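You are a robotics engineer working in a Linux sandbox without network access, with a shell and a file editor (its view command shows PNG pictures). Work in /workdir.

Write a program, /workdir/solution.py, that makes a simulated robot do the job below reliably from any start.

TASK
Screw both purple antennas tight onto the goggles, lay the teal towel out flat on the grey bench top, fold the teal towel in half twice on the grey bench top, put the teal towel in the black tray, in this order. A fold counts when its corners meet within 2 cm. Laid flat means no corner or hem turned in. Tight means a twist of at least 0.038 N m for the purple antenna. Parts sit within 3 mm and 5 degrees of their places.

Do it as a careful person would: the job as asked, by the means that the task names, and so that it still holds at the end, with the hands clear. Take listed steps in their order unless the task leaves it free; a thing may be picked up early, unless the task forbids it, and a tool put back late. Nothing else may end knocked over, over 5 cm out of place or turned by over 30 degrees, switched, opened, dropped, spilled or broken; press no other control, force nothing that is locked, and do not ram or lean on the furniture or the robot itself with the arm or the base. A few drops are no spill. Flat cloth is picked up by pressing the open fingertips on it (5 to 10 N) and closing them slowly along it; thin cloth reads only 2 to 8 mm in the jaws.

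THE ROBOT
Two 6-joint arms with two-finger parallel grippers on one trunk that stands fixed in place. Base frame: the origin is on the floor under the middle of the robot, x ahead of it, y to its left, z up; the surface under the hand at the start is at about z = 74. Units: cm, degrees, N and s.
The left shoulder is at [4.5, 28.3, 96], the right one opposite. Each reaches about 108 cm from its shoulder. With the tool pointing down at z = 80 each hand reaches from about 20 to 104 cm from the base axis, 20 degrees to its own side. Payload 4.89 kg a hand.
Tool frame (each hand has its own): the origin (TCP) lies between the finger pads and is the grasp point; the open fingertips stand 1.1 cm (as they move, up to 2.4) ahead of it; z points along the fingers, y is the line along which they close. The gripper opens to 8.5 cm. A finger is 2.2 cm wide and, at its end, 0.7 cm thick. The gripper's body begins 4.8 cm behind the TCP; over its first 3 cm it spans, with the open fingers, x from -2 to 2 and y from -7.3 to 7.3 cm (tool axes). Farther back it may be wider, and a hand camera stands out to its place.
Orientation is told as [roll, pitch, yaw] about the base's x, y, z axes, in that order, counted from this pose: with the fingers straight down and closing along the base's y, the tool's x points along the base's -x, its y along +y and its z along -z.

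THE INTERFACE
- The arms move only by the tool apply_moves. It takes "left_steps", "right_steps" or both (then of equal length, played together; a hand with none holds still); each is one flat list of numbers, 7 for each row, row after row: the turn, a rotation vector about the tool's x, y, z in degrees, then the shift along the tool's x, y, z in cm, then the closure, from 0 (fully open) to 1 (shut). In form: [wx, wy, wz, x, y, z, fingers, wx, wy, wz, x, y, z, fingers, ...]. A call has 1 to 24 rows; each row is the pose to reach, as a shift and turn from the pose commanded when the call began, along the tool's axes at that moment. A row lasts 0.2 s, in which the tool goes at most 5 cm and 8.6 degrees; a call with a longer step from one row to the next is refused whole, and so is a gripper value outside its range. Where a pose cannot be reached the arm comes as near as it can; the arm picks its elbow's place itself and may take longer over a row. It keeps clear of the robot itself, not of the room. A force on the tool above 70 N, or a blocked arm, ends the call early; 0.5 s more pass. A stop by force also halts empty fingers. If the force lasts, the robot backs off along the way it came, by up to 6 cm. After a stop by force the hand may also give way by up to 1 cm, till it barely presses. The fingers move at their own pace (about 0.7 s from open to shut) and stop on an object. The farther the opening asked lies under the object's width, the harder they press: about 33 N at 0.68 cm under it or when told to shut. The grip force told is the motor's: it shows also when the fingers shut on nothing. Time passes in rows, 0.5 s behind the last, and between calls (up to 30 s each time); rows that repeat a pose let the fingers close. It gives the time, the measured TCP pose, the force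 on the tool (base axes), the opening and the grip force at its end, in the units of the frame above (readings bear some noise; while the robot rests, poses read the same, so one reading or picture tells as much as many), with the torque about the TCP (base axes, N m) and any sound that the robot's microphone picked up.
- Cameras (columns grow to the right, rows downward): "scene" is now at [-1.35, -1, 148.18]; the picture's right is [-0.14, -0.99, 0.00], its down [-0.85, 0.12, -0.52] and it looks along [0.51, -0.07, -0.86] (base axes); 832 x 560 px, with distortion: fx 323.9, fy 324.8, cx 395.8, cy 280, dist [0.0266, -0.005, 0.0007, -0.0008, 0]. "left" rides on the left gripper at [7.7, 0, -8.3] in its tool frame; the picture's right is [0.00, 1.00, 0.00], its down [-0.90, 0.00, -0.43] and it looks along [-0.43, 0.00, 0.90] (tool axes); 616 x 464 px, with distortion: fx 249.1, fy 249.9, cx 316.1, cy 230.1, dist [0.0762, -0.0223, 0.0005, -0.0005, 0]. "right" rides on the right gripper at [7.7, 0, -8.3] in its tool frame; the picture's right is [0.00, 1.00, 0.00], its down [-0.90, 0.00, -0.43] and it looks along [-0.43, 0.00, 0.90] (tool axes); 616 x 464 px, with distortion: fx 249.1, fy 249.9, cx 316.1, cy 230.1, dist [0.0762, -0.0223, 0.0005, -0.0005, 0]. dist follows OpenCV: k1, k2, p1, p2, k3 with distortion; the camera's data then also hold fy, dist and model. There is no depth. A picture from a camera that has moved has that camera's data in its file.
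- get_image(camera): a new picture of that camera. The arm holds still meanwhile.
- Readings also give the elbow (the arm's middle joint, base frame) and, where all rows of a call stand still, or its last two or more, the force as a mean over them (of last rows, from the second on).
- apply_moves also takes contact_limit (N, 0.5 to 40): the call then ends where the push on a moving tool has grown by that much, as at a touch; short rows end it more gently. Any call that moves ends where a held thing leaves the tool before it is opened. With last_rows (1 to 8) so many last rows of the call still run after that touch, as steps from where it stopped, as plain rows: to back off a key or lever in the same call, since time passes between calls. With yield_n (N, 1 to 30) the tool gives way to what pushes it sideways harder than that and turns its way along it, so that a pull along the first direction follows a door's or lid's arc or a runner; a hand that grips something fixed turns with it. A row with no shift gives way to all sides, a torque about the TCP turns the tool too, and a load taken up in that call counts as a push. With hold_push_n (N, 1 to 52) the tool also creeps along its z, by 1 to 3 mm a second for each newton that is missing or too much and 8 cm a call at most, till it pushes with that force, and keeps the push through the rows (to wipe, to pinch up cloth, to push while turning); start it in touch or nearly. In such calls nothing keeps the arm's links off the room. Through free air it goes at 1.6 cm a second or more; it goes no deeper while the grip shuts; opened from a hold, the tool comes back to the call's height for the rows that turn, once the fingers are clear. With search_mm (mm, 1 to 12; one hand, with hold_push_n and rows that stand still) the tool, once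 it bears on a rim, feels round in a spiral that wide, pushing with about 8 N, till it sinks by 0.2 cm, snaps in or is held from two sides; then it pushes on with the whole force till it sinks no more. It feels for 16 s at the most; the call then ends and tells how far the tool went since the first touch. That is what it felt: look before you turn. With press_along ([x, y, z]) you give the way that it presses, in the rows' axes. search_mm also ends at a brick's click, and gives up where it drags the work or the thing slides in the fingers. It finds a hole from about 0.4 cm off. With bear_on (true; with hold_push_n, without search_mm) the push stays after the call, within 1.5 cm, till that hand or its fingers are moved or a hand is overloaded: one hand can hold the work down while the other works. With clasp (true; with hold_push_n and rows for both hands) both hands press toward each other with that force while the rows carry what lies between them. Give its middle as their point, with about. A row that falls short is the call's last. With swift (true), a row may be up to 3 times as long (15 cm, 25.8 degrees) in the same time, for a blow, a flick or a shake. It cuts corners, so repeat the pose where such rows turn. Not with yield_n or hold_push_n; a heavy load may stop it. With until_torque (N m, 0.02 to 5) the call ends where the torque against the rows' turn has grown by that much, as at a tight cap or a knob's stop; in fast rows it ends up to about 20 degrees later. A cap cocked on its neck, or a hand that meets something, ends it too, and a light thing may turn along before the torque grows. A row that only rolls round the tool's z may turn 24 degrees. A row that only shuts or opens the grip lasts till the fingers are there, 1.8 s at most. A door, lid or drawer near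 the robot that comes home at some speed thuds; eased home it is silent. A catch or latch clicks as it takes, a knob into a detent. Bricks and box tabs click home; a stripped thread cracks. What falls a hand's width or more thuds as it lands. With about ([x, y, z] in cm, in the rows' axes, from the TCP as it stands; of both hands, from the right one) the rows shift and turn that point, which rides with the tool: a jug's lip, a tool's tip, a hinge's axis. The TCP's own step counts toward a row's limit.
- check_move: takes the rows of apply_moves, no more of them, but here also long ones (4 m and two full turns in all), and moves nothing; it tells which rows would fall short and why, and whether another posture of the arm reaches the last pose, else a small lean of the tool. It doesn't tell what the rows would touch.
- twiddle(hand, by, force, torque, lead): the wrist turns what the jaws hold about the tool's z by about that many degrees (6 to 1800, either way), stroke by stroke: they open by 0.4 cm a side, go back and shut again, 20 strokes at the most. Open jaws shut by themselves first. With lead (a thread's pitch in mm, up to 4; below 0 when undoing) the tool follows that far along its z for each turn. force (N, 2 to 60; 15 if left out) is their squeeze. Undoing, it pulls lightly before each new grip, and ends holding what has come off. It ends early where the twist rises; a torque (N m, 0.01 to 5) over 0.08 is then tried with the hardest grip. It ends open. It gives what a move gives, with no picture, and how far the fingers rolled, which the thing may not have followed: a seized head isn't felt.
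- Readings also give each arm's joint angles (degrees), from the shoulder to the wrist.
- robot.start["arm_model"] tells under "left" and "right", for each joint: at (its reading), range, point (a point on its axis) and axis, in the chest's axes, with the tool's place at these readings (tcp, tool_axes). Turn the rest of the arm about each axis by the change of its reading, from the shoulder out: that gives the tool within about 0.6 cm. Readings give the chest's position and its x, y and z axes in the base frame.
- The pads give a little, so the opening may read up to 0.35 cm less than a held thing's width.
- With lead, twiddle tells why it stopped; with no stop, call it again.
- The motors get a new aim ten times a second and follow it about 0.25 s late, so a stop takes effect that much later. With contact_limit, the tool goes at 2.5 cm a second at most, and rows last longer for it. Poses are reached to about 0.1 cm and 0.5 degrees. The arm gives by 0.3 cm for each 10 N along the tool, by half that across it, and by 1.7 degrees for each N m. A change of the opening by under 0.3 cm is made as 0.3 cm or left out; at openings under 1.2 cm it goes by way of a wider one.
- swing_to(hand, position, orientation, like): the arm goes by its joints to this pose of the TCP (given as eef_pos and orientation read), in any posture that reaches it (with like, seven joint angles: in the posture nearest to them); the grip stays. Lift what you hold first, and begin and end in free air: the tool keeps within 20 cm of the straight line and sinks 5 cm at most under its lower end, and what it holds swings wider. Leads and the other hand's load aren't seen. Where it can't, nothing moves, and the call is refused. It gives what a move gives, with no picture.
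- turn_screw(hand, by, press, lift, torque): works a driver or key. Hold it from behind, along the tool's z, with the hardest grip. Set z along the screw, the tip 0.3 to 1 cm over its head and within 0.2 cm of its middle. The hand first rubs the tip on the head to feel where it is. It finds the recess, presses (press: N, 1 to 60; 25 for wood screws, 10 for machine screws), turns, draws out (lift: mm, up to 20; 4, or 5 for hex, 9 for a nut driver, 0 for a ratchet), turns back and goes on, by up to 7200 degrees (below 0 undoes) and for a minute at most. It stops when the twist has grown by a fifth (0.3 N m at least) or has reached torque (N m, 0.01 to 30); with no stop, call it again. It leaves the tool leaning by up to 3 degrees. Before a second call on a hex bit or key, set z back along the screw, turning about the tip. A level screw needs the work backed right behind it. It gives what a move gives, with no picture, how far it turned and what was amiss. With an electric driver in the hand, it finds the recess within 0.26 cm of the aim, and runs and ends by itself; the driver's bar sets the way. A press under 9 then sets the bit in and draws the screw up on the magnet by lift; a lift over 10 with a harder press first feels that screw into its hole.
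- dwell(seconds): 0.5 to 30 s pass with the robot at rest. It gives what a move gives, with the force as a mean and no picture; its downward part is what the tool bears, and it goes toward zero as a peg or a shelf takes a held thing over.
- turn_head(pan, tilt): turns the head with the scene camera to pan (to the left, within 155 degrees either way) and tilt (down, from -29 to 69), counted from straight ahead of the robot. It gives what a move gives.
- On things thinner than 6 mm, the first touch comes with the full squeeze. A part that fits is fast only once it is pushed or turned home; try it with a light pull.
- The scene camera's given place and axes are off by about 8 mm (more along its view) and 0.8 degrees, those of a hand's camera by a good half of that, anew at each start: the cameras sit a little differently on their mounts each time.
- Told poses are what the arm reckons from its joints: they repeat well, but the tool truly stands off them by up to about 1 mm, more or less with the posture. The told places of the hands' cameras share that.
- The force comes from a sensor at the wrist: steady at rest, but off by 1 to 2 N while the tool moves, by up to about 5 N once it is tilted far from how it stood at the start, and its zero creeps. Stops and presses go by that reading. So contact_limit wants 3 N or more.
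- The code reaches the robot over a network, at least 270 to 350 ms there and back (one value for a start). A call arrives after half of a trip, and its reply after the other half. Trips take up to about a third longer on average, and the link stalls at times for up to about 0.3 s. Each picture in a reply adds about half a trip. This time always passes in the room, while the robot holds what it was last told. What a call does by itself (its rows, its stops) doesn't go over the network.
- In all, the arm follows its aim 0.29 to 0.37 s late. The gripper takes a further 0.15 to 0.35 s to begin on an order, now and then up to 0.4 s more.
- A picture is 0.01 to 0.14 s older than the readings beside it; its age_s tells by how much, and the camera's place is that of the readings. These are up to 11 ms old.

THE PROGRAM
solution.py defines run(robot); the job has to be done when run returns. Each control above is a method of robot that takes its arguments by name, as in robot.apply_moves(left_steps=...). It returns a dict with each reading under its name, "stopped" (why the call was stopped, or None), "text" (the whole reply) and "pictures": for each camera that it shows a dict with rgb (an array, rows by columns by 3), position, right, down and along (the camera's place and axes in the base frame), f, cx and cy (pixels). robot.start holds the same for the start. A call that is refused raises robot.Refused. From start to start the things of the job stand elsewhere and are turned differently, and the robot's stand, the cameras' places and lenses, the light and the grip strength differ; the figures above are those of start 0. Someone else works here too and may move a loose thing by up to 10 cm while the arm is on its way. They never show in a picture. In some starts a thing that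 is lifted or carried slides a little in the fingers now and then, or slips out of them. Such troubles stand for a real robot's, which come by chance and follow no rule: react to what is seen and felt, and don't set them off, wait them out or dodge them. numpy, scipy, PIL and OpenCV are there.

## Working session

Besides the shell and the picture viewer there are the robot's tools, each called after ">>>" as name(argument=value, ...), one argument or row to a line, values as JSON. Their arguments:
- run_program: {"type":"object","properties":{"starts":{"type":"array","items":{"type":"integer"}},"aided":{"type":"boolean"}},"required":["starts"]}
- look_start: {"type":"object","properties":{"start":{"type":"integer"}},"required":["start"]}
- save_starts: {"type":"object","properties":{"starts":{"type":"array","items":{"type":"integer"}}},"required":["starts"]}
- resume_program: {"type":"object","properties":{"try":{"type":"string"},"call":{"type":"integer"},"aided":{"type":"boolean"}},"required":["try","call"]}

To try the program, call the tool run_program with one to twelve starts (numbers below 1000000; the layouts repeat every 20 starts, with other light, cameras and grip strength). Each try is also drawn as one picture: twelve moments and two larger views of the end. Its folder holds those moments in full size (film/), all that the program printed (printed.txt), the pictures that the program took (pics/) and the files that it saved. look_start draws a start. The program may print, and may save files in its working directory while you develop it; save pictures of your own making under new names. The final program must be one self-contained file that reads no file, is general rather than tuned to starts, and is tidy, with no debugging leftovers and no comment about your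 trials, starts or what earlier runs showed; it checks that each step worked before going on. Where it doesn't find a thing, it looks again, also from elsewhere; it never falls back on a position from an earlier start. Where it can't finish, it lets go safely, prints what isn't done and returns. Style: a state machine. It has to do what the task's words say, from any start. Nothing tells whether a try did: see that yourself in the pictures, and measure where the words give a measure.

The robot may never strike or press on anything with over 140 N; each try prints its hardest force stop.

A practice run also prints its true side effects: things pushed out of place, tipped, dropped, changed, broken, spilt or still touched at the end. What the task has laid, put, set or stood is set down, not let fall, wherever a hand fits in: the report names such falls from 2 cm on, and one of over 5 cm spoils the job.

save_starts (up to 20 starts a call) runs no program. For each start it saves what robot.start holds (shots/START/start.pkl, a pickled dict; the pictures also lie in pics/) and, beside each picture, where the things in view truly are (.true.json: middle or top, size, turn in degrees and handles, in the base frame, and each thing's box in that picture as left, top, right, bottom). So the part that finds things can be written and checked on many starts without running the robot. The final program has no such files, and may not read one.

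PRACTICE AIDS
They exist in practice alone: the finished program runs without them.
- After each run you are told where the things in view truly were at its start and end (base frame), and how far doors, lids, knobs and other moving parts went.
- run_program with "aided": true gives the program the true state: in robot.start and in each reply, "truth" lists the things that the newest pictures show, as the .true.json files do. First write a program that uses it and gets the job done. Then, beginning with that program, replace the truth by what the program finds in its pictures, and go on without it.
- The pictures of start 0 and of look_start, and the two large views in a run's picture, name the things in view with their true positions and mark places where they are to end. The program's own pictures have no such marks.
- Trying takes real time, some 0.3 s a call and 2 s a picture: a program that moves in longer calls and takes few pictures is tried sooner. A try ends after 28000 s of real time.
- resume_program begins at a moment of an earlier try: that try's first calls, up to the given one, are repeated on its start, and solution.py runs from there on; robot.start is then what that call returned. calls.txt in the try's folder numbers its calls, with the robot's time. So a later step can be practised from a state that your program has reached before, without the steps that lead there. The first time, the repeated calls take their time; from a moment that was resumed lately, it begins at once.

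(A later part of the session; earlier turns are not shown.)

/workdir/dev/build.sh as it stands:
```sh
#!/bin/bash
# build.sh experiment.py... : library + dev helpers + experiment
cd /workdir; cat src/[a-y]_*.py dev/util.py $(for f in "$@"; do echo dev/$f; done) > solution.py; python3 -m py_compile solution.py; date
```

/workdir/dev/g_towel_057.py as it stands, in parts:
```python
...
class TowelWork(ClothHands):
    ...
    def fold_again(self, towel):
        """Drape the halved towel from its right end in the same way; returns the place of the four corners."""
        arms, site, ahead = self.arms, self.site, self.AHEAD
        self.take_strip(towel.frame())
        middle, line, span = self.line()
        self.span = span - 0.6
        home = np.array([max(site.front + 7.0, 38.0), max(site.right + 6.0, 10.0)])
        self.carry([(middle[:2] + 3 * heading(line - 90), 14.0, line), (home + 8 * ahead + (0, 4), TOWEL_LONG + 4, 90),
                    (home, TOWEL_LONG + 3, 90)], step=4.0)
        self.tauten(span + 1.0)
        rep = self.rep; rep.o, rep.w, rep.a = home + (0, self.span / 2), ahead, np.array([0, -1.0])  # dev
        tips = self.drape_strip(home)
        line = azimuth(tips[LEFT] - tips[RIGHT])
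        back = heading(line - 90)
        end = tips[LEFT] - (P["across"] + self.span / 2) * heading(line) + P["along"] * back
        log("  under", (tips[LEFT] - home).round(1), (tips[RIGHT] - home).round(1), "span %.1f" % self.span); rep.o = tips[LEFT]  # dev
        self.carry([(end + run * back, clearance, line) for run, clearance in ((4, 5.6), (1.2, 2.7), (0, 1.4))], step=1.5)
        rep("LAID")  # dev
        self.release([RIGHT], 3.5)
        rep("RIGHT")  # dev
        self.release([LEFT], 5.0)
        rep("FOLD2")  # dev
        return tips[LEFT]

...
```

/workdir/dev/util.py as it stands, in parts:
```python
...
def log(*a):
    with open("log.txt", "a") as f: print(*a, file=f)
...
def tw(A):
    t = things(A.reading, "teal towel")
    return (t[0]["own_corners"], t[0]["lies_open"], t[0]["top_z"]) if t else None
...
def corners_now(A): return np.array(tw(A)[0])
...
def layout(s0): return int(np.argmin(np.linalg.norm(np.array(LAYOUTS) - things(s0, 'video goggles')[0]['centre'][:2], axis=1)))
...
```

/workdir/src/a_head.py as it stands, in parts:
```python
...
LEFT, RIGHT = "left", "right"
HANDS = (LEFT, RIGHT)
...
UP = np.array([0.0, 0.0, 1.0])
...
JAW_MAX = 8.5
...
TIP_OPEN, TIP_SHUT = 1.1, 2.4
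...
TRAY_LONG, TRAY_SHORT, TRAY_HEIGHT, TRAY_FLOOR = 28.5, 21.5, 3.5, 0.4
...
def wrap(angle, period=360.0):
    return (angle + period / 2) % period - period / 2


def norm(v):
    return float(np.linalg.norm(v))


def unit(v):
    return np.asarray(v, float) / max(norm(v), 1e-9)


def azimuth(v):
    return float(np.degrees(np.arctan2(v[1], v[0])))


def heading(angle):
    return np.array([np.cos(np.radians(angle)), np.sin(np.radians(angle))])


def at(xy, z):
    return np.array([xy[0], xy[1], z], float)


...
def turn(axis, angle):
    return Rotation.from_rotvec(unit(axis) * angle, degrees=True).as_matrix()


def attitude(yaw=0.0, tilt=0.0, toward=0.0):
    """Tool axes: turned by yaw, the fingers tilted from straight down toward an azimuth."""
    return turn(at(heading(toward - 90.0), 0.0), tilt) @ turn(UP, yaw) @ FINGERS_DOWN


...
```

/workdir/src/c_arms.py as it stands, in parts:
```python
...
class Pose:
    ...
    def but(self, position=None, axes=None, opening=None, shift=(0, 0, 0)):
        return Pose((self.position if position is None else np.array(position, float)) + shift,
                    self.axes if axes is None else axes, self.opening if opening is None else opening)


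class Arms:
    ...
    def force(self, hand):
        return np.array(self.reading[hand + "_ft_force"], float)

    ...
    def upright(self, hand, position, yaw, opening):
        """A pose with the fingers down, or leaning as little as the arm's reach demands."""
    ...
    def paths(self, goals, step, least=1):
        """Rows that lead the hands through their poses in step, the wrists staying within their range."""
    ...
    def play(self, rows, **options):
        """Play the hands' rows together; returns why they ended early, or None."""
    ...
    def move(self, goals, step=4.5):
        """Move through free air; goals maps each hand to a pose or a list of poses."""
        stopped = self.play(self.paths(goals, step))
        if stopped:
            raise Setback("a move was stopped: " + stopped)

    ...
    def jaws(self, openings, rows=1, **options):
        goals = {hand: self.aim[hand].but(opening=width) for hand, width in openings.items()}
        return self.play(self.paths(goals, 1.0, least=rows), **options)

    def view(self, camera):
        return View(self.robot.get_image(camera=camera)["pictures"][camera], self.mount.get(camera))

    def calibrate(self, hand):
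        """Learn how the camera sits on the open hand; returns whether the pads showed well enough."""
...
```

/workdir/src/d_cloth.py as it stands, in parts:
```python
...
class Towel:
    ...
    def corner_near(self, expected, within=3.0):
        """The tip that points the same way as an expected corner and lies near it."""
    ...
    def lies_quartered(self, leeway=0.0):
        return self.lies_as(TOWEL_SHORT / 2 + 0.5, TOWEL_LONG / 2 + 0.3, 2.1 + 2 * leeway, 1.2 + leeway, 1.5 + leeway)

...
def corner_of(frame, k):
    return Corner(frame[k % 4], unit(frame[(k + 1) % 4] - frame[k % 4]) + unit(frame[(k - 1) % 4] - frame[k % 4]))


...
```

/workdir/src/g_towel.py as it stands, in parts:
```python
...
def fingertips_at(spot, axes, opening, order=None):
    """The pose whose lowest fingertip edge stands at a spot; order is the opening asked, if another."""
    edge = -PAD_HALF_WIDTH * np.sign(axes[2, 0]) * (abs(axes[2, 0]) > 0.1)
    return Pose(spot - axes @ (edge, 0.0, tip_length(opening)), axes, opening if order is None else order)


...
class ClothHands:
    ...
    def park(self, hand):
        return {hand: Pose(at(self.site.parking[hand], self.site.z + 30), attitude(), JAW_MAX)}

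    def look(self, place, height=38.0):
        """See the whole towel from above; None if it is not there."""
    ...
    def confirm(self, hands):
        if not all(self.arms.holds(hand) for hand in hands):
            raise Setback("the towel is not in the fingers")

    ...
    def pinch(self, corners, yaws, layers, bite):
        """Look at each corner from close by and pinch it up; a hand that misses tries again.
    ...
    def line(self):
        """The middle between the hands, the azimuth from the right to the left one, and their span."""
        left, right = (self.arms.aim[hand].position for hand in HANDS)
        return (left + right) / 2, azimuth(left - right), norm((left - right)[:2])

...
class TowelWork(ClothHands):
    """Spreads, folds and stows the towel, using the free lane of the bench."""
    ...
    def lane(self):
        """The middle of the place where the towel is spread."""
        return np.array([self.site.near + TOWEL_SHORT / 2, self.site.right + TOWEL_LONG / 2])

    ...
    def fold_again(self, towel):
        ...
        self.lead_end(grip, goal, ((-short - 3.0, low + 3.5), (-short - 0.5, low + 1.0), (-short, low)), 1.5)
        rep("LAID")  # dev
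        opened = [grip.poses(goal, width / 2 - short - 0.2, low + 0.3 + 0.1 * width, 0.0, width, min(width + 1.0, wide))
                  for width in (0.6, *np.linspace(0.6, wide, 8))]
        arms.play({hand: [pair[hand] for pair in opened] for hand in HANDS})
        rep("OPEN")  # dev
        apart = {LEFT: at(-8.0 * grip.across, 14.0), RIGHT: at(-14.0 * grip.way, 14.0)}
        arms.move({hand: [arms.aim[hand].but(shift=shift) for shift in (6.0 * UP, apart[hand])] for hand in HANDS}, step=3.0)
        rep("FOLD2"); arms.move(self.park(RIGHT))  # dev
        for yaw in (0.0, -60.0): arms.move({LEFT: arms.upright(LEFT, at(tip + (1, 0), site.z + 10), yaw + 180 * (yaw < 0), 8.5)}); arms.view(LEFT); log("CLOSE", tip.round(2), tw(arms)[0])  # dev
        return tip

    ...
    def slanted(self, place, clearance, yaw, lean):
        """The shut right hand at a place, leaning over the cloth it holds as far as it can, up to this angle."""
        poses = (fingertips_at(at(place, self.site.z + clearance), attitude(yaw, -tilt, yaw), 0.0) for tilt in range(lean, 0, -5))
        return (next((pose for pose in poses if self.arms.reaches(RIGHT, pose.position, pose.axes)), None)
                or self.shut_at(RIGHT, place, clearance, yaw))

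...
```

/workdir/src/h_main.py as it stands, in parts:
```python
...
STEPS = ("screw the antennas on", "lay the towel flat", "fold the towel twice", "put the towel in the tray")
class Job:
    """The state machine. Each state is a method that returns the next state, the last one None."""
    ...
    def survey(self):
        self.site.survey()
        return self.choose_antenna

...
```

View /workdir/v/a.png

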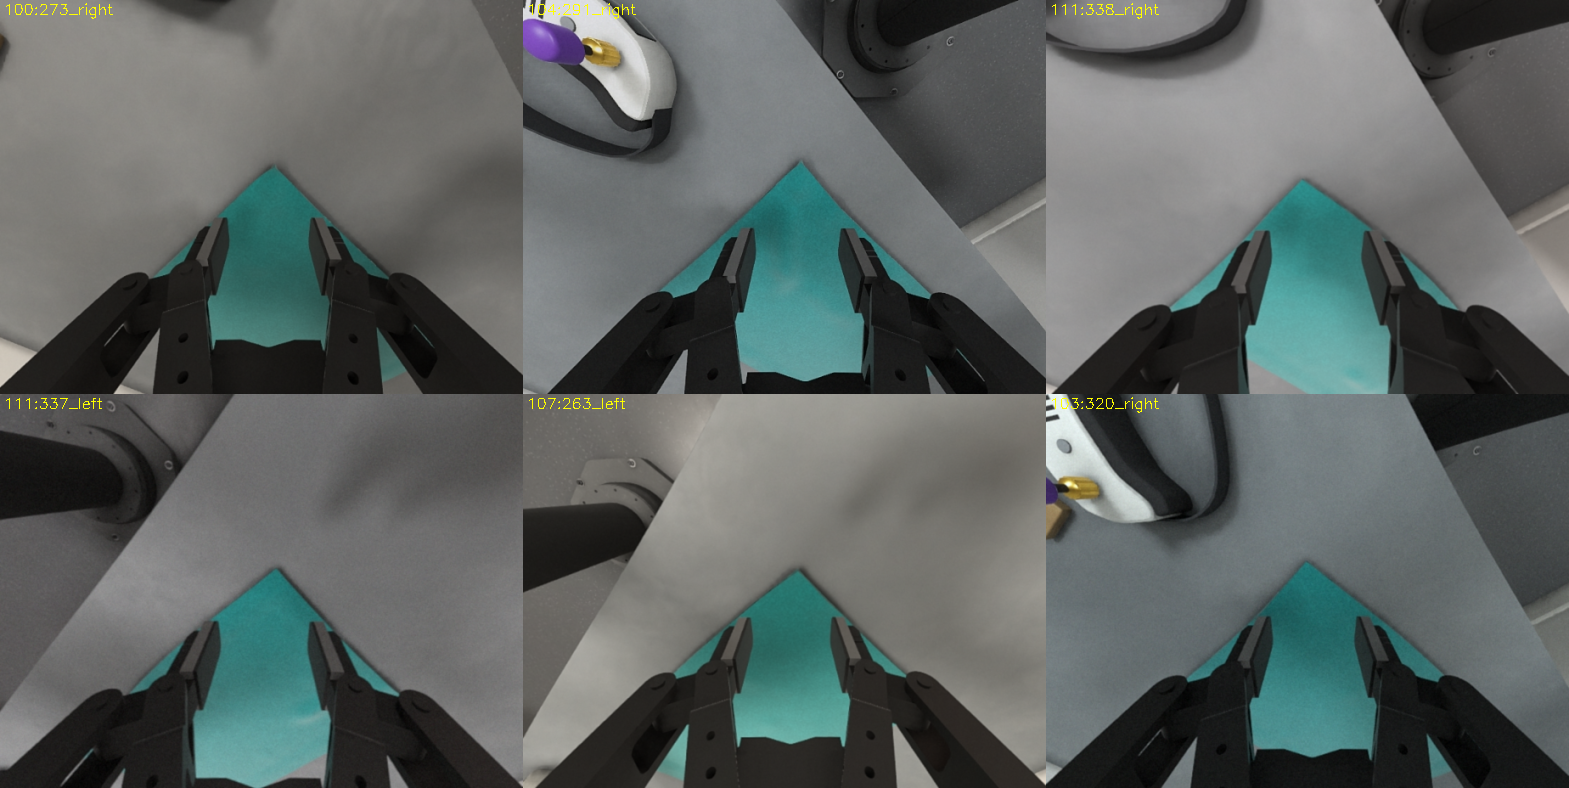

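```bash
cd /workdir; cat > dev/e51.py <<'E'
def cs(A): return " ".join("(%.1f %.1f %.1f)" % (*c[:2], c[2] - 74) for c in corners_now(A))
class TW(TowelWork):
    OFFSET = 1.1
    def pat(self, layers):
        arms = self.arms
        middle = self.line()[0][:2]
        tips = {h: (arms.aim[h].position + TIP_SHUT * arms.aim[h].axes[:, 2])[:2] for h in HANDS}
        inward = {h: heading(arms.yaw(h)) * np.sign(heading(arms.yaw(h)) @ (middle - tips[h])) for h in HANDS}
        axes = {h: arms.aim[h].axes for h in HANDS}
        arms.jaws(dict.fromkeys(HANDS, 4.5), rows=3)
        arms.move({h: arms.aim[h].but(shift=-4.5 * axes[h][:, 2]) for h in HANDS})
        before = corners_now(arms)
        def pose(h, run, rise, op=0.0): return fingertips_at(at(tips[h] + run * inward[h], self.site.z + rise), axes[h], op)
        low = 0.25 * layers
        arms.move({h: pose(h, P["run"], 5.0) for h in HANDS}); arms.jaws(dict.fromkeys(HANDS, 0.0))
        arms.play(arms.paths({h: [pose(h, P["run"], 2.0), pose(h, P["run"], low), pose(h, P["run"], low), pose(h, P["run"], low)] for h in HANDS}, 1.0))
        F = [arms.force(h)[2] for h in HANDS]
        if P["pat"] == 1: arms.play({h: [pose(h, P["run"], low, w) for w in (0.5, 1.0, 1.5, 2.0, 2.5, 2.5, 2.5)] for h in HANDS})
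        if P["pat"] == 2: arms.play(arms.paths({h: [pose(h, P["run"] - 2.0, low + 0.15)] for h in HANDS}, 0.5))
        arms.move({h: [arms.aim[h].but(shift=2 * UP), arms.aim[h].but(shift=12 * UP)] for h in HANDS})
        after = corners_now(arms); log("PAT", layers, P["pat"], np.round(F, 1), "z", (before[:, 2] - 74).round(1), "->", (after[:, 2] - 74).round(1), "moved", (after - before)[:, :2].round(1).tolist())
    def release(self, hands, opening=4.5):
        import sys
        caller = sys._getframe(1).f_code.co_name
        if caller in ("lay_flat", "fold_once"): self.pat(1 if caller == "lay_flat" else 2)
        else: TowelWork.release(self, hands, opening)
    def nadir(self, hand, tip, yaw, tag):
        self.arms.move({hand: self.arms.upright(hand, at(tip + 7.7 * heading(yaw), self.site.z + 10), yaw, JAW_MAX)}); self.arms.view(hand)
        log("NADIR", tag, hand, np.round(tip, 2).tolist(), round(yaw), "t", self.arms.reading["t"], tw(self.arms)[0])
    def cycle(self, towel, tray, R):
        arms, site, frame = self.arms, self.site, towel.frame()
        k = int(np.argmax(frame @ (-1.0, 1.0)))
        corner = towel.corner_near(corner_of(frame, k), 6.0)
        long_side = max(frame[(k + 1) % 4] - frame[k], frame[k - 1] - frame[k], key=norm)
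        body = frame.mean(axis=0) - corner.tip - self.BITE * corner.inward
        self.nadir(LEFT, corner.tip, azimuth(corner.inward), "bench")
        self.rep.o, self.rep.w = corner.tip, -unit(long_side); self.rep.a = heading(azimuth(self.rep.w) - 90); self.rep("BEFORE")
        arms.move(self.park(LEFT))
        yaw, turning = azimuth(corner.inward), wrap((site.tray_heading if tray else -90.0) - azimuth(long_side))
        trail, length = heading(azimuth(body) + turning), 2 * norm(body) + self.BITE
        end = site.tray - (norm(body) - 1.6) * trail if tray else np.array([max(46.0, site.front + 8), site.right + 27.0])
        floor = TRAY_FLOOR if tray else 0.0
        arms.move({RIGHT: arms.upright(RIGHT, at(corner.tip, site.z + 24.0), yaw, JAW_MAX)})
        grip = self.pinch({RIGHT: corner}, {RIGHT: yaw}, 4, self.BITE)[RIGHT].tip + self.BITE * corner.inward
        self.rep("SGRIP")
        arms.move({RIGHT: [self.slanted(grip + run * corner.inward, clearance, yaw, lean) for run, clearance, lean in (
            (0, 6, 25), (2, 14, 50), (5, 24, 70), (8, length + 13, 70))]}, step=3.0)
        high = R.get("high", 0.5)
        for stations, step in ((((length - 2, length + 13, 70), (length, length + 2, 70)), 3.5),
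                               (((length - 6, length - 5, 70), (6, 8, 35), (1.5, max(3, high + 1), 0), (0, floor + high, 0)), 2.5)):
            self.confirm([RIGHT])
            arms.move({RIGHT: [self.slanted(end + run * trail, clearance, yaw + turning, lean) for run, clearance, lean in stations]}, step)
        self.rep.o = end - self.BITE * heading(yaw + turning); self.rep.w, self.rep.a = heading(azimuth(self.rep.w) + turning), heading(azimuth(self.rep.a) + turning); self.rep("STOWED")
        side = unit(self.rep.w + self.rep.a)
        if "shift" in R:
            a = arms.aim[RIGHT]; arms.move({RIGHT: a.but(shift=at(R["shift"] * side, 0), axes=turn(UP, R.get("yaw", 0)) @ a.axes)}, step=0.7); self.rep("SHIFTED")
        if R.get("fast"): arms.jaws({RIGHT: 7.5}, rows=1)
        else: arms.jaws({RIGHT: 2.0}); arms.jaws({RIGHT: 7.5}, rows=18)
        arms.move({RIGHT: arms.aim[RIGHT].but(shift=6.0 * UP)}, step=3.0)
        log("R", tray, R); self.rep("END")
        self.nadir(RIGHT, self.rep.o, yaw + turning, "end")
        axes = attitude(yaw + turning)
        def pose(run, rise, op=0.0): return fingertips_at(at(self.rep.o + run * heading(yaw + turning), site.z + floor + rise), axes, op)
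        arms.move({RIGHT: pose(5.0, 6.0)}); arms.jaws({RIGHT: 0.0})
        arms.play(arms.paths({RIGHT: [pose(5.0, 1.3)] * 3}, 1.0)); F = arms.force(RIGHT)[2]
        if P["post"]: arms.play({RIGHT: [pose(5.0, 1.3, w) for w in (0.5, 1.0, 1.5, 2.0, 2.5, 3.0, 3.0, 3.0)]})
        arms.move({RIGHT: arms.aim[RIGHT].but(shift=14.0 * UP)}, step=3.0); log("  patF %.1f" % F, P["post"]); self.rep("POST")
        return end + 10 * trail
RS = [dict(), dict(shift=-1.8), dict(shift=1.5), dict(high=3.5, fast=1), dict(shift=-1.5, yaw=15), dict(shift=-1.5, yaw=-15)]
def run(robot):
    global P
    V = layout(robot.start)
    P = dict(pat=V % 3, run=(2.0, 2.5, 3.5)[V % 3], post=V % 2)
    log(P)
    job = Job(robot); job.MOST_SETBACKS = 2
    A, site = job.arms, job.site; W = job.cloth = TW(A, site)
    def prepare():
        for h in HANDS: A.calibrate(h)
        A.move(job.cloth.park(LEFT)); site.survey(); job.antennas = 1; job.undone = list(STEPS[1:])
        job.place = site.teal.mean(axis=0) if len(site.teal) else job.cloth.lane(); log("SITE", site.near, site.right, site.front, job.place)
        return job.inspect
    sp, rt = job.spread, job.retrieve
    def spread(): return sp() if A.reading["t"] < 190 else None
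    def retrieve(): return rt() if A.reading["t"] < 120 else None
    def stow():
        towel = job.towel
        for n in range(3):
            last = n == 2 or A.reading["t"] > 340
            place = W.cycle(towel, last, RS[(V + 2 * n + V // 6) % 6])
            if last: break
            towel = W.look(place)
            if not towel.lies_quartered(1.0): log("BROKEN"); break
    job.prepare, job.spread, job.retrieve, job.stow = prepare, spread, retrieve, stow
    try: job.run()
    except Exception as e:
        import traceback; log(traceback.format_exc()); print("EXC", e)
E
python3 - <<'E'
import re
p='/workdir/src/g_towel.py'; s=open(p).read()
s=re.sub(r'        for yaw in \(0\.0, -60\.0\): .*# dev\n','',s)
s=s.replace('rep("FOLD2"); arms.move(self.park(RIGHT))  # dev','rep("FOLD2")  # dev')
open(p,'w').write(s)
E
dev/build.sh e51.py
```

```text
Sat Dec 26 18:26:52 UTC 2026
```

>>> run_program(
  starts=[0,1,2,3,4,5,6,7,8,10,11,13],
  aided=true,
)

```text
start 0: the program ran to its end; ended at 352 s after 181 calls; force stops 1, the hardest at 70 N; side effects: none; picture: runs/069_start0/film.png
truly, at the start (base frame, cm): video goggles middle [31.5, -10.3, 76.6], turned 123.0 degrees; purple antenna middle [56.8, -22.8, 74.8], turned 45.0 degrees; purple antenna middle [51.7, -28.4, 74.8], turned 152.0 degrees; teal towel middle [47.5, 4.2, 76.1], its own corners [[45.8, 6.1, 74.3], [38.9, -5.5, 74.7], [64.9, 5.4, 74.3], [40.1, 15.3, 75.2]], 32% lying open; grey bench top top [54.9, 26.0, 74.0], turned -90.0 degrees; black tray top [38.9, -41.8, 74.4], turned -90.0 degrees; antenna holder middle [48.9, -19.0, 74.9], turned -90.0 degrees; black tray middle [38.9, -41.8, 75.7], turned -90.0 degrees
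truly, at the end (base frame, cm): video goggles middle [31.5, -10.3, 76.6], turned 123.0 degrees; purple antenna middle [56.8, -22.8, 74.8], turned 45.0 degrees; purple antenna middle [51.7, -28.4, 74.8], turned 152.0 degrees; teal towel middle [51.7, 26.7, 75.6], its own corners [[46.3, 38.2, 75.2], [46.3, 37.1, 76.4], [45.5, 37.6, 74.3], [46.3, 38.1, 74.6]], 23% lying open; grey bench top top [54.9, 26.0, 74.0], turned -90.0 degrees; black tray top [38.9, -41.8, 74.4], turned -90.0 degrees; antenna holder middle [48.9, -19.0, 74.9], turned -90.0 degrees; black tray middle [38.9, -41.8, 75.7], turned -90.0 degrees
setback: a move was stopped: the arm fell short
setback: a move was stopped: the arm fell short
not done: lay the towel flat, fold the towel twice, put the towel in the tray

start 1: the program ran to its end; ended at 401 s after 183 calls; force stops 0; side effects: none; picture: runs/069_start1/film.png
truly, at the start (base frame, cm): video goggles middle [41.7, -35.2, 76.6], turned 88.0 degrees; purple antenna middle [50.4, -43.4, 74.8], turned 168.0 degrees; purple antenna middle [33.3, -27.5, 74.8], turned -95.0 degrees; teal towel middle [51.1, -10.5, 76.5], its own corners [[49.5, -8.0, 74.3], [43.7, -19.6, 74.9], [57.8, -6.9, 74.3], [43.0, 0.7, 74.3]], 24% lying open; grey bench top top [59.9, 11.0, 74.0], turned -90.0 degrees; black tray top [43.9, -56.8, 74.4], turned -90.0 degrees; antenna holder middle [53.9, -34.0, 74.9], turned -90.0 degrees; black tray middle [43.9, -56.8, 75.7], turned -90.0 degrees
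truly, at the end (base frame, cm): video goggles middle [41.7, -35.2, 76.6], turned 88.0 degrees; purple antenna middle [50.4, -43.4, 74.8], turned 168.0 degrees; purple antenna middle [33.3, -27.5, 74.8], turned -95.0 degrees; teal towel middle [51.1, 10.9, 75.7], its own corners [[41.6, 16.4, 74.3], [42.0, 17.4, 74.3], [41.9, 18.9, 74.3], [42.1, 19.0, 75.3]], 23% lying open; grey bench top top [59.9, 11.0, 74.0], turned -90.0 degrees; black tray top [43.9, -56.8, 74.4], turned -90.0 degrees; antenna holder middle [53.9, -34.0, 74.9], turned -90.0 degrees; black tray middle [43.9, -56.8, 75.7], turned -90.0 degrees; folded orange t-shirt middle [44.3, 73.2, 77.1], turned -89.0 degrees; folded orange t-shirt middle [45.2, 73.7, 75.0], turned -91.0 degrees
not done: put the towel in the tray

start 2: the program ran to its end; ended at 279 s after 140 calls; force stops 0; side effects: none; picture: runs/069_start2/film.png
truly, at the start (base frame, cm): video goggles middle [49.7, -9.7, 76.6], turned -178.0 degrees; purple antenna middle [64.6, -17.9, 74.8], turned 125.0 degrees; purple antenna middle [64.9, -11.2, 75.5], turned -130.0 degrees; teal towel middle [53.7, 11.9, 76.6], its own corners [[51.4, 15.5, 74.3], [46.9, 2.2, 74.9], [61.7, 16.2, 74.9], [45.5, 23.1, 74.3]], 24% lying open; grey bench top top [69.9, 31.0, 74.0], turned -90.0 degrees; black tray top [53.9, -36.8, 74.4], turned -90.0 degrees; black tray middle [53.9, -36.8, 75.7], turned -90.0 degrees; antenna holder middle [62.3, -10.2, 74.9], turned -90.0 degrees
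truly, at the end (base frame, cm): video goggles middle [49.7, -9.7, 76.6], turned -178.0 degrees; purple antenna middle [64.6, -17.9, 74.8], turned 125.0 degrees; purple antenna middle [64.9, -11.2, 75.5], turned -130.0 degrees; teal towel middle [53.1, 29.6, 74.7], its own corners [[46.9, 51.7, 74.4], [48.1, 51.5, 74.3], [45.4, 7.8, 74.3], [43.2, 9.4, 74.3]], 50% lying open; grey bench top top [69.9, 31.0, 74.0], turned -90.0 degrees; black tray top [53.9, -36.8, 74.4], turned -90.0 degrees; black tray middle [53.9, -36.8, 75.7], turned -90.0 degrees; antenna holder middle [62.3, -10.2, 74.9], turned -90.0 degrees
not done: lay the towel flat, fold the towel twice, put the towel in the tray

start 3: the program ran to its end; ended at 428 s after 199 calls; force stops 0; side effects: none; picture: runs/069_start3/film.png
truly, at the start (base frame, cm): video goggles middle [45.1, -24.2, 76.6], turned 64.0 degrees; purple antenna middle [64.5, -30.9, 74.8], turned -63.0 degrees; purple antenna middle [68.3, -25.8, 74.8], turned 150.0 degrees; teal towel middle [61.2, -1.1, 76.6], its own corners [[60.4, 1.2, 74.3], [52.7, -9.6, 74.7], [68.4, -9.6, 74.8], [55.0, 10.9, 76.0]], 23% lying open; grey bench top top [64.9, 16.0, 74.0], turned -90.0 degrees; black tray top [48.9, -51.8, 74.4], turned -90.0 degrees; antenna holder middle [58.9, -29.0, 74.9], turned -90.0 degrees; black tray middle [48.9, -51.8, 75.7], turned -90.0 degrees
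truly, at the end (base frame, cm): video goggles middle [45.1, -24.2, 76.6], turned 64.0 degrees; purple antenna middle [64.5, -30.9, 74.8], turned -63.0 degrees; purple antenna middle [68.3, -25.8, 74.8], turned 150.0 degrees; teal towel middle [50.7, -50.1, 76.0], its own corners [[41.1, -56.0, 74.7], [41.4, -57.0, 74.9], [40.5, -58.4, 75.2], [40.8, -58.5, 76.2]], 25% lying open; grey bench top top [64.9, 16.0, 74.0], turned -90.0 degrees; black tray top [48.9, -51.8, 74.4], turned -90.0 degrees; black tray middle [48.9, -51.8, 75.7], turned -90.0 degrees; antenna holder middle [58.9, -29.0, 74.9], turned -90.0 degrees; folded orange t-shirt middle [49.3, 78.2, 77.1], turned -89.0 degrees; folded orange t-shirt middle [50.2, 78.7, 75.0], turned -91.0 degrees
not done: put the towel in the tray

start 4: the program ran to its end; ended at 256 s after 128 calls; force stops 0; side effects: none; picture: runs/069_start4/film.png
truly, at the start (base frame, cm): video goggles middle [49.9, -23.1, 76.6], turned -72.0 degrees; purple antenna middle [71.1, -24.3, 74.8], turned -41.0 degrees; purple antenna middle [69.8, -29.9, 74.8], turned -108.0 degrees; teal towel middle [56.0, -4.2, 76.3], its own corners [[54.9, -2.5, 74.3], [50.1, -14.2, 74.3], [65.8, 0.5, 74.3], [46.8, 5.4, 74.3]], 26% lying open; grey bench top top [69.9, 16.0, 74.0], turned -90.0 degrees; black tray top [53.9, -51.8, 74.4], turned -90.0 degrees; black tray middle [53.9, -51.8, 75.7], turned -90.0 degrees; antenna holder middle [63.9, -29.0, 74.9], turned -90.0 degrees
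truly, at the end (base frame, cm): video goggles middle [49.9, -23.1, 76.6], turned -72.0 degrees; purple antenna middle [71.1, -24.3, 74.8], turned -41.0 degrees; purple antenna middle [69.8, -29.9, 74.8], turned -108.0 degrees; teal towel middle [54.1, 14.4, 74.7], its own corners [[55.8, -6.0, 75.6], [49.0, -7.3, 74.5], [42.6, 34.4, 75.0], [41.7, 30.6, 74.6]], 55% lying open; grey bench top top [69.9, 16.0, 74.0], turned -90.0 degrees; black tray top [53.9, -51.8, 74.4], turned -90.0 degrees; black tray middle [53.9, -51.8, 75.7], turned -90.0 degrees; antenna holder middle [63.9, -29.0, 74.9], turned -90.0 degrees; folded orange t-shirt middle [54.4, 78.2, 77.1], turned -89.0 degrees; folded orange t-shirt middle [55.2, 78.7, 75.0], turned -91.0 degrees
setback: the towel is not in the fingers
not done: lay the towel flat, fold the towel twice, put the towel in the tray

start 5: the program ran to its end; ended at 457 s after 215 calls; force stops 0; side effects: none; picture: runs/069_start5/film.png
truly, at the start (base frame, cm): video goggles middle [35.6, -13.6, 76.6], turned 94.0 degrees; purple antenna middle [55.2, -10.1, 74.8], turned 104.0 degrees; purple antenna middle [58.2, -19.3, 74.8], turned -164.0 degrees; teal towel middle [47.8, 11.7, 76.6], its own corners [[46.9, 13.9, 74.3], [39.9, 3.5, 74.6], [53.8, 2.7, 75.3], [40.9, 23.2, 74.3]], 24% lying open; grey bench top top [54.9, 26.0, 74.0], turned -90.0 degrees; black tray top [38.9, -41.8, 74.4], turned -90.0 degrees; antenna holder middle [48.9, -19.0, 74.9], turned -90.0 degrees; black tray middle [38.9, -41.8, 75.7], turned -90.0 degrees
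truly, at the end (base frame, cm): video goggles middle [35.6, -13.6, 76.6], turned 94.0 degrees; purple antenna middle [55.2, -10.1, 74.8], turned 104.0 degrees; purple antenna middle [58.2, -19.3, 74.8], turned -164.0 degrees; teal towel middle [39.9, -40.6, 75.9], its own corners [[30.1, -48.1, 75.1], [31.0, -47.4, 74.7], [30.2, -48.7, 76.4], [29.9, -48.7, 75.7]], 25% lying open; grey bench top top [54.9, 26.0, 74.0], turned -90.0 degrees; black tray top [38.9, -41.8, 74.4], turned -90.0 degrees; antenna holder middle [48.9, -19.0, 74.9], turned -90.0 degrees; black tray middle [38.9, -41.8, 75.7], turned -90.0 degrees
not done: put the towel in the tray

start 6: the program ran to its end; ended at 386 s after 197 calls; force stops 1, the hardest at 70 N; side effects: none; picture: runs/069_start6/film.png
truly, at the start (base frame, cm): video goggles middle [35.1, -13.2, 76.6], turned -1.0 degrees; purple antenna middle [56.4, -17.9, 74.8], turned -121.0 degrees; purple antenna middle [54.5, -13.9, 74.8], turned -132.0 degrees; teal towel middle [47.1, 2.4, 76.3], its own corners [[46.2, 4.3, 74.3], [39.3, -5.7, 74.6], [57.4, -4.8, 77.1], [40.4, 15.1, 74.3]], 24% lying open; grey bench top top [54.9, 26.0, 74.0], turned -90.0 degrees; black tray top [38.9, -41.8, 74.4], turned -90.0 degrees; antenna holder middle [48.9, -19.0, 74.9], turned -90.0 degrees; black tray middle [38.9, -41.8, 75.7], turned -90.0 degrees
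truly, at the end (base frame, cm): video goggles middle [35.1, -13.2, 76.6], turned -1.0 degrees; purple antenna middle [56.4, -17.9, 74.8], turned -121.0 degrees; purple antenna middle [54.5, -13.9, 74.8], turned -132.0 degrees; teal towel middle [51.3, 22.1, 75.8], its own corners [[43.2, 31.4, 75.3], [43.6, 31.9, 75.7], [43.5, 30.7, 74.3], [43.4, 31.3, 74.8]], 22% lying open; grey bench top top [54.9, 26.0, 74.0], turned -90.0 degrees; black tray top [38.9, -41.8, 74.4], turned -90.0 degrees; black tray middle [38.9, -41.8, 75.7], turned -90.0 degrees; antenna holder middle [48.9, -19.0, 74.9], turned -90.0 degrees
not done: put the towel in the tray

start 7: the program ran to its end; ended at 364 s after 170 calls; force stops 0; side effects: none; picture: runs/069_start7/film.png
truly, at the start (base frame, cm): video goggles middle [40.3, -16.4, 76.6], turned -66.0 degrees; purple antenna middle [61.2, -15.4, 74.8], turned -148.0 degrees; purple antenna middle [63.6, -30.1, 74.8], turned 36.0 degrees; teal towel middle [56.4, -2.0, 76.4], its own corners [[54.9, 0.9, 74.3], [48.9, -10.9, 75.0], [63.9, -0.2, 74.3], [48.6, 9.6, 74.3]], 24% lying open; grey bench top top [64.9, 21.0, 74.0], turned -90.0 degrees; black tray top [48.9, -46.8, 74.4], turned -90.0 degrees; antenna holder middle [58.9, -24.0, 74.9], turned -90.0 degrees; black tray middle [48.9, -46.8, 75.7], turned -90.0 degrees
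truly, at the end (base frame, cm): video goggles middle [40.3, -16.4, 76.6], turned -66.0 degrees; purple antenna middle [61.2, -15.4, 74.8], turned -148.0 degrees; purple antenna middle [63.6, -30.1, 74.8], turned 36.0 degrees; teal towel middle [51.8, 21.8, 75.7], its own corners [[42.8, 29.1, 75.4], [42.8, 29.7, 74.4], [42.9, 28.6, 74.3], [43.2, 27.0, 74.3]], 23% lying open; grey bench top top [64.9, 21.0, 74.0], turned -90.0 degrees; black tray top [48.9, -46.8, 74.4], turned -90.0 degrees; black tray middle [48.9, -46.8, 75.7], turned -90.0 degrees; antenna holder middle [58.9, -24.0, 74.9], turned -90.0 degrees; folded orange t-shirt middle [49.4, 83.2, 77.1], turned -89.0 degrees
not done: put the towel in the tray

start 8: the program ran to its end; ended at 420 s after 198 calls; force stops 0; side effects: none; picture: runs/069_start8/film.png
truly, at the start (base frame, cm): video goggles middle [43.9, -14.4, 76.6], turned 91.0 degrees; purple antenna middle [68.0, -19.1, 74.8], turned -11.0 degrees; purple antenna middle [59.5, -23.6, 75.4], turned 4.0 degrees; teal towel middle [51.7, 3.7, 76.6], its own corners [[50.4, 6.2, 74.3], [44.9, -5.7, 74.4], [57.4, -6.0, 78.8], [44.0, 16.4, 74.3]], 24% lying open; grey bench top top [64.9, 26.0, 74.0], turned -90.0 degrees; black tray top [48.9, -41.8, 74.4], turned -90.0 degrees; black tray middle [48.9, -41.8, 75.7], turned -90.0 degrees; antenna holder middle [60.7, -17.4, 74.9], turned -88.0 degrees
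truly, at the end (base frame, cm): video goggles middle [43.9, -14.4, 76.6], turned 91.0 degrees; purple antenna middle [68.0, -19.1, 74.8], turned -11.0 degrees; purple antenna middle [59.5, -23.6, 75.4], turned 4.0 degrees; teal towel middle [51.0, -40.7, 75.9], its own corners [[41.0, -48.9, 76.3], [40.7, -49.2, 75.1], [42.3, -48.5, 75.3], [43.2, -48.0, 74.8]], 25% lying open; grey bench top top [64.9, 26.0, 74.0], turned -90.0 degrees; black tray top [48.9, -41.8, 74.4], turned -90.0 degrees; black tray middle [48.9, -41.8, 75.7], turned -90.0 degrees; antenna holder middle [60.7, -17.4, 74.9], turned -88.0 degrees
not done: put the towel in the tray

start 10: the program ran to its end; ended at 367 s after 170 calls; force stops 0; side effects: none; picture: runs/069_start10/film.png
truly, at the start (base frame, cm): video goggles middle [47.6, -18.3, 76.6], turned -73.0 degrees; purple antenna middle [70.5, -28.8, 74.8], turned 92.0 degrees; purple antenna middle [62.9, -32.0, 74.8], turned -2.0 degrees; teal towel middle [59.3, 8.0, 76.6], its own corners [[56.9, 11.1, 74.3], [52.6, -2.2, 74.7], [64.9, 13.5, 74.4], [52.4, 19.3, 74.3]], 25% lying open; grey bench top top [69.9, 21.0, 74.0], turned -90.0 degrees; black tray top [53.9, -46.8, 74.4], turned -90.0 degrees; antenna holder middle [63.9, -24.0, 74.9], turned -90.0 degrees; black tray middle [53.9, -46.8, 75.7], turned -90.0 degrees
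truly, at the end (base frame, cm): video goggles middle [47.6, -18.3, 76.6], turned -73.0 degrees; purple antenna middle [70.5, -28.8, 74.8], turned 92.0 degrees; purple antenna middle [62.9, -32.0, 74.8], turned -2.0 degrees; teal towel middle [51.0, 20.3, 75.7], its own corners [[42.4, 28.7, 75.7], [42.6, 28.9, 75.1], [42.6, 28.1, 74.7], [43.4, 28.1, 74.3]], 23% lying open; grey bench top top [69.9, 21.0, 74.0], turned -90.0 degrees; black tray top [53.9, -46.8, 74.4], turned -90.0 degrees; black tray middle [53.9, -46.8, 75.7], turned -90.0 degrees; antenna holder middle [63.9, -24.0, 74.9], turned -90.0 degrees; folded orange t-shirt middle [54.4, 83.2, 77.1], turned -89.0 degrees
not done: put the towel in the tray

start 11: the program ran to its end; ended at 447 s after 202 calls; force stops 0; side effects: none; picture: runs/069_start11/film.png
truly, at the start (base frame, cm): video goggles middle [46.4, -28.5, 76.6], turned -39.0 degrees; purple antenna middle [67.4, -41.8, 74.8], turned 39.0 degrees; purple antenna middle [60.3, -33.3, 74.8], turned 178.0 degrees; teal towel middle [56.3, -2.4, 76.4], its own corners [[55.4, 1.5, 74.3], [49.9, -11.6, 74.5], [63.7, -10.6, 77.6], [49.2, 11.2, 74.3]], 25% lying open; grey bench top top [69.9, 11.0, 74.0], turned -90.0 degrees; black tray top [53.9, -56.8, 74.4], turned -90.0 degrees; antenna holder middle [63.9, -34.0, 74.9], turned -90.0 degrees; black tray middle [53.9, -56.8, 75.7], turned -90.0 degrees
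truly, at the end (base frame, cm): video goggles middle [46.4, -28.5, 76.6], turned -39.0 degrees; purple antenna middle [67.4, -41.8, 74.8], turned 39.0 degrees; purple antenna middle [60.3, -33.3, 74.8], turned 178.0 degrees; teal towel middle [54.5, -55.2, 75.9], its own corners [[44.1, -62.9, 75.9], [44.0, -62.7, 75.2], [44.1, -61.6, 74.7], [46.1, -62.1, 74.7]], 25% lying open; grey bench top top [69.9, 11.0, 74.0], turned -90.0 degrees; black tray top [53.9, -56.8, 74.4], turned -90.0 degrees; black tray middle [53.9, -56.8, 75.7], turned -90.0 degrees; antenna holder middle [63.9, -34.0, 74.9], turned -90.0 degrees; folded orange t-shirt middle [54.4, 73.2, 77.1], turned -89.0 degrees; folded orange t-shirt middle [55.2, 73.7, 75.0], turned -91.0 degrees
not done: put the towel in the tray

start 13: the program ran to its end; ended at 420 s after 191 calls; force stops 0; side effects: none; picture: runs/069_start13/film.png
truly, at the start (base frame, cm): video goggles middle [43.9, -18.8, 76.6], turned 122.0 degrees; purple antenna middle [66.5, -29.8, 74.8], turned 18.0 degrees; purple antenna middle [67.0, -21.3, 74.8], turned 93.0 degrees; teal towel middle [55.8, 8.0, 76.5], its own corners [[54.5, 11.2, 74.3], [48.4, -1.1, 74.6], [63.2, -0.5, 75.5], [49.0, 21.0, 74.3]], 25% lying open; grey bench top top [64.9, 21.0, 74.0], turned -90.0 degrees; black tray top [48.9, -46.8, 74.4], turned -90.0 degrees; antenna holder middle [58.9, -24.0, 74.9], turned -90.0 degrees; black tray middle [48.9, -46.8, 75.7], turned -90.0 degrees
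truly, at the end (base frame, cm): video goggles middle [43.9, -18.8, 76.6], turned 122.0 degrees; purple antenna middle [66.5, -29.8, 74.8], turned 18.0 degrees; purple antenna middle [67.0, -21.3, 74.8], turned 93.0 degrees; teal towel middle [49.3, -44.2, 76.0], its own corners [[39.1, -51.2, 75.7], [38.3, -50.8, 75.3], [39.0, -50.9, 74.7], [38.1, -46.5, 75.2]], 24% lying open; grey bench top top [64.9, 21.0, 74.0], turned -90.0 degrees; black tray top [48.9, -46.8, 74.4], turned -90.0 degrees; black tray middle [48.9, -46.8, 75.7], turned -90.0 degrees; antenna holder middle [58.9, -24.0, 74.9], turned -90.0 degrees; folded orange t-shirt middle [49.4, 83.2, 77.1], turned -89.0 degrees
not done: put the towel in the tray
```

```bash
cd /workdir; for d in $(ls -d runs/069_start* | sort -V); do echo "== $d $(head -1 $d/log.txt)"; grep -E '^(PAT|FOLD1|FOLD2|SETBACK)' $d/log.txt | cut -c1-150 | sed 's/, /,/g'; done
```

```text
== runs/069_start0 {'pat': 0, 'run': 2.0, 'post': 0}
PAT 1 0 [2.3 3.5] z [0.3 0.3 0.8 0.3] -> [0.3 0.3 0.7 0.3] moved [[0.0,0.0],[0.1,0.0],[0.0,0.0],[0.0,0.0]]
PAT 1 0 [1.9 3.6] z [0.3 0.3 1.  0.3] -> [0.3 0.3 0.6 0.3] moved [[0.0,0.0],[0.0,0.0],[0.1,0.0],[0.0,0.0]]
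PAT 2 0 [4.5 5. ] z [1.8 0.6 0.3 0.5] -> [1.2 0.5 0.3 0.6] moved [[-0.1,0.0],[0.0,0.0],[0.0,0.0],[0.0,0.0]]
FOLD1 Ln(0.1 21.2 0.6) Lf(-0.6 20.4 0.3) Rn(-0.0 -21.1 1.2) Rf(0.5 -23.1 0.5) m44.3 (0.52,76.3)
FOLD2 C(-0.4 -0.7 0.3) D(0.3 0.0 0.7) B(-0.2 -0.7 1.2) A(-1.3 -0.0 2.5) max 1.6 (0.27,77.6) F 1.0
SETBACK a move was stopped: the arm fell short t 317.1 [42.23,50.55,104.19] [-1.4,0.3,0.8] F [8.6,18.1,0.9] w 8.23 gf 0.2  t 317.1 [46.26,38.31
SETBACK a move was stopped: the arm fell short t 329.7 [41.88,49.49,103.83] [1.3,-0.2,-0.8] F [-0.3,-0.3,-0.3] w 8.47 gf 0.1  t 329.7 [34.93,-4
== runs/069_start1 {'pat': 1, 'run': 2.5, 'post': 1}
PAT 1 1 [6.  2.5] z [2.7 0.3 0.5 1. ] -> [1.1 0.3 0.5 0.9] moved [[0.2,0.3],[0.1,0.1],[0.0,0.0],[-0.1,0.1]]
PAT 1 1 [5.  2.7] z [1.5 0.3 0.5 0.8] -> [0.7 0.3 0.5 0.6] moved [[-0.2,0.1],[0.0,0.0],[0.0,0.0],[-0.1,0.0]]
PAT 2 1 [5.5 3.6] z [0.3 0.7 1.5 0.3] -> [0.3 0.5 1.2 0.3] moved [[0.1,0.0],[0.1,-0.3],[0.2,0.2],[0.0,0.1]]
FOLD1 Ln(-0.6 21.0 0.5) Lf(-1.3 20.2 0.3) Rn(0.9 -21.2 1.2) Rf(1.3 -22.8 0.3) m43.8 (0.52,75.9)
FOLD2 C(-0.6 -0.7 0.3) D(0.1 -0.1 0.5) B(0.8 -0.8 0.8) A(0.8 -0.1 2.4) max 1.5 (0.27,77.6) F 1.5
== runs/069_start2 {'pat': 2, 'run': 3.5, 'post': 0}
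PAT 1 2 [4.2 2.2] z [0.3 0.6 1.  0.3] -> [0.3 0.6 0.7 0.3] moved [[0.0,0.0],[-0.2,0.6],[0.5,-0.2],[0.1,0.1]]
PAT 2 2 [5.  3.6] z [0.8 0.3 0.3 0.3] -> [0.4 0.3 0.3 0.3] moved [[-2.6,2.2],[-0.9,0.0],[-0.4,0.1],[-1.4,-1.0]]
FOLD1 Ln(-0.6 21.0 0.4) Lf(0.6 20.8 0.3) Rn(-4.3 -21.3 0.3) Rf(-2.1 -22.9 0.3) m43.9 (0.5,76.1)
== runs/069_start3 {'pat': 0, 'run': 2.0, 'post': 1}
PAT 1 0 [3.3 2.1] z [2.1 0.3 0.7 0.5] -> [0.9 0.3 0.7 0.5] moved [[0.2,0.2],[0.0,0.0],[0.0,0.0],[0.0,0.1]]
PAT 2 0 [5.5 4.6] z [0.3 0.8 2.2 0.3] -> [0.3 0.9 1.4 0.3] moved [[0.0,0.0],[-0.3,-0.1],[-0.1,0.0],[0.0,0.0]]
FOLD1 Ln(-2.4 20.6 0.9) Lf(-2.3 20.4 0.3) Rn(-0.3 -20.3 1.4) Rf(0.2 -22.1 0.3) m42.8 (0.51,76.1)
FOLD2 C(-0.3 -0.3 0.3) D(-0.1 -0.3 0.8) B(1.0 -1.1 1.1) A(0.3 -0.3 2.2) max 1.4 (0.27,77.5) F 2.2
== runs/069_start4 {'pat': 1, 'run': 2.5, 'post': 0}
PAT 1 1 [0.8 3. ] z [0.3 0.4 0.3 0.3] -> [0.3 0.4 0.3 0.3] moved [[0.0,0.0],[-0.1,0.0],[0.1,-0.2],[0.0,0.0]]
PAT 1 1 [2.3 3.8] z [0.3 0.3 0.3 0.3] -> [0.3 0.3 0.3 0.3] moved [[0.0,0.0],[-0.2,0.0],[-0.1,-0.2],[0.0,0.0]]
SETBACK the towel is not in the fingers t 230.3 [43.67,35.67,77.14] [0.2,-0.2,-39.3] F [0.4,-0.1,1.9] w 0.00 gf 22.6  t 230.3 [48.51,-4.16,77.
== runs/069_start5 {'pat': 2, 'run': 3.5, 'post': 1}
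PAT 1 2 [3.9 6.7] z [0.3 0.3 2.5 0.3] -> [0.3 0.3 0.3 0.3] moved [[0.9,0.2],[1.0,1.1],[0.4,-1.6],[0.0,0.1]]
PAT 1 2 [3.2 3.1] z [0.3 0.3 0.3 0.3] -> [0.3 0.3 0.3 0.3] moved [[0.6,0.1],[0.9,0.8],[0.7,-0.5],[-0.1,0.2]]
PAT 2 2 [4.8 4.4] z [0.6 0.3 1.1 0.8] -> [0.6 0.3 0.9 0.7] moved [[-0.7,0.3],[-0.7,0.1],[-0.8,-0.2],[-1.0,-0.6]]
FOLD1 Ln(-1.0 21.3 0.6) Lf(-1.2 20.6 0.3) Rn(-1.1 -21.9 0.7) Rf(-0.3 -23.1 0.9) m44.4 (0.53,76.3)
FOLD2 C(-0.8 -0.4 0.3) D(-0.0 -0.3 0.6) B(0.1 -0.4 2.0) A(1.0 -1.1 1.2) max 1.9 (0.27,77.7) F 1.9
== runs/069_start6 {'pat': 0, 'run': 2.0, 'post': 0}
PAT 1 0 [5.3 2.9] z [0.3 0.4 1.1 0.3] -> [0.3 0.4 0.7 0.3] moved [[0.0,0.0],[0.0,0.0],[0.0,0.1],[0.0,0.0]]
PAT 1 0 [2.9 3. ] z [0.3 0.4 0.6 0.3] -> [0.3 0.4 0.6 0.3] moved [[0.0,0.0],[0.0,0.0],[0.0,0.0],[0.0,0.1]]
PAT 2 0 [5.7 3.9] z [1.8 0.3 0.3 1.2] -> [1.  0.3 0.3 0.8] moved [[-0.1,-0.2],[0.0,0.0],[0.0,0.0],[0.0,0.0]]
FOLD1 Ln(-1.5 21.3 0.8) Lf(-1.9 20.0 0.3) Rn(0.8 -20.9 1.0) Rf(2.0 -23.1 0.3) m44.5 (0.52,76.2)
FOLD2 C(-0.9 -0.4 0.3) D(0.2 0.1 1.0) B(-0.4 -1.4 1.1) A(0.2 -0.5 2.9) max 1.6 (0.26,77.4) F 1.2
== runs/069_start7 {'pat': 1, 'run': 2.5, 'post': 1}
PAT 1 1 [3.7 3.6] z [0.3 0.3 0.3 0.6] -> [0.3 0.3 0.3 0.6] moved [[-0.1,0.2],[0.0,0.0],[0.0,0.0],[-0.1,0.0]]
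PAT 2 1 [4.1 4.4] z [0.7 1.  1.6 0.3] -> [0.6 1.  1.  0.3] moved [[0.0,0.1],[0.1,0.1],[0.1,0.0],[0.0,-0.1]]
FOLD1 Ln(1.8 21.1 1.0) Lf(1.5 20.6 0.3) Rn(-1.1 -21.2 1.0) Rf(-1.2 -22.7 0.6) m43.9 (0.52,76.0)
FOLD2 C(-0.3 -0.5 0.4) D(0.2 -0.1 0.9) B(0.7 -0.6 1.5) A(0.3 -0.1 2.1) max 1.0 (0.27,78.3) F 1.1
== runs/069_start8 {'pat': 2, 'run': 3.5, 'post': 0}
PAT 1 2 [2.9 3.8] z [0.3 0.3 0.3 0.3] -> [0.3 0.3 0.3 0.3] moved [[0.7,-0.2],[0.4,0.1],[0.0,-0.1],[0.2,0.8]]
PAT 2 2 [4.3 6.9] z [0.7 0.9 1.6 0.7] -> [0.4 1.  1.1 0.5] moved [[-0.6,-0.1],[-1.0,-0.6],[-0.9,0.2],[-0.7,-0.1]]
FOLD1 Ln(0.3 21.3 1.1) Lf(-0.1 20.6 0.5) Rn(-1.8 -22.1 1.0) Rf(-1.2 -23.2 0.4) m44.5 (0.53,76.1)
FOLD2 C(-0.7 -0.4 0.4) D(0.1 0.0 1.0) B(1.1 -0.2 1.6) A(-0.6 0.4 2.2) max 1.8 (0.26,77.0) F 1.6
== runs/069_start10 {'pat': 1, 'run': 2.5, 'post': 0}
PAT 1 1 [2.2 5. ] z [0.3 0.3 0.3 0.5] -> [0.3 0.3 0.3 0.5] moved [[-0.2,0.3],[0.0,0.0],[0.0,0.0],[-0.3,0.0]]
PAT 2 1 [5.3 3.8] z [0.7 0.9 1.4 0.4] -> [0.7 0.9 1.  0.4] moved [[0.0,0.1],[0.0,0.2],[0.2,-0.1],[0.1,-0.2]]
FOLD1 Ln(1.8 21.1 1.0) Lf(1.4 20.5 0.4) Rn(-1.3 -21.1 0.9) Rf(-1.3 -22.7 0.7) m43.9 (0.52,76.0)
FOLD2 C(-0.4 -0.6 0.4) D(0.2 -0.2 0.9) B(0.5 -0.5 1.5) A(-0.1 -0.3 2.3) max 0.9 (0.26,77.8) F 1.8
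== runs/069_start11 {'pat': 2, 'run': 3.5, 'post': 1}
PAT 1 2 [8.3 3.7] z [1.4 0.3 0.3 0.5] -> [0.9 0.3 0.3 0.5] moved [[1.3,-0.4],[0.0,0.2],[-0.1,-0.2],[0.1,1.4]]
PAT 2 2 [5.2 5.2] z [0.3 0.9 1.6 0.4] -> [0.3 1.  1.  0.3] moved [[-0.6,-0.1],[-1.1,-0.5],[-0.6,0.5],[-0.6,-0.1]]
FOLD1 Ln(0.6 21.4 1.0) Lf(0.2 20.7 0.3) Rn(-1.7 -21.7 1.0) Rf(-1.1 -23.1 0.3) m44.5 (0.52,76.0)
FOLD2 C(-0.8 -0.6 0.3) D(-0.1 -0.3 1.0) B(-0.3 -0.9 1.5) A(-1.6 -0.0 2.1) max 1.5 (0.27,76.9) F 1.4
== runs/069_start13 {'pat': 1, 'run': 2.5, 'post': 1}
PAT 1 1 [2.8 3.8] z [0.3 0.3 0.3 0.7] -> [0.3 0.3 0.3 0.7] moved [[-0.2,0.3],[0.0,0.0],[0.0,0.0],[-0.3,0.0]]
PAT 1 1 [2.3 3.8] z [0.3 0.3 0.3 0.8] -> [0.3 0.3 0.3 0.7] moved [[0.0,-0.1],[0.0,0.0],[0.0,0.0],[-0.1,0.0]]
PAT 2 1 [3.8 4.2] z [0.6 0.8 0.5 0.3] -> [0.6 0.9 0.6 0.4] moved [[0.0,0.1],[-0.1,0.1],[0.2,-0.2],[0.1,-0.2]]
FOLD1 Ln(-0.3 20.8 0.6) Lf(-0.7 20.2 0.4) Rn(0.3 -21.2 0.9) Rf(0.7 -23.0 0.6) m43.8 (0.53,76.0)
FOLD2 C(-0.5 -0.5 0.4) D(0.1 -0.1 0.7) B(0.8 -0.3 1.5) A(0.0 0.3 2.1) max 1.3 (0.26,78.0) F 1.3
```

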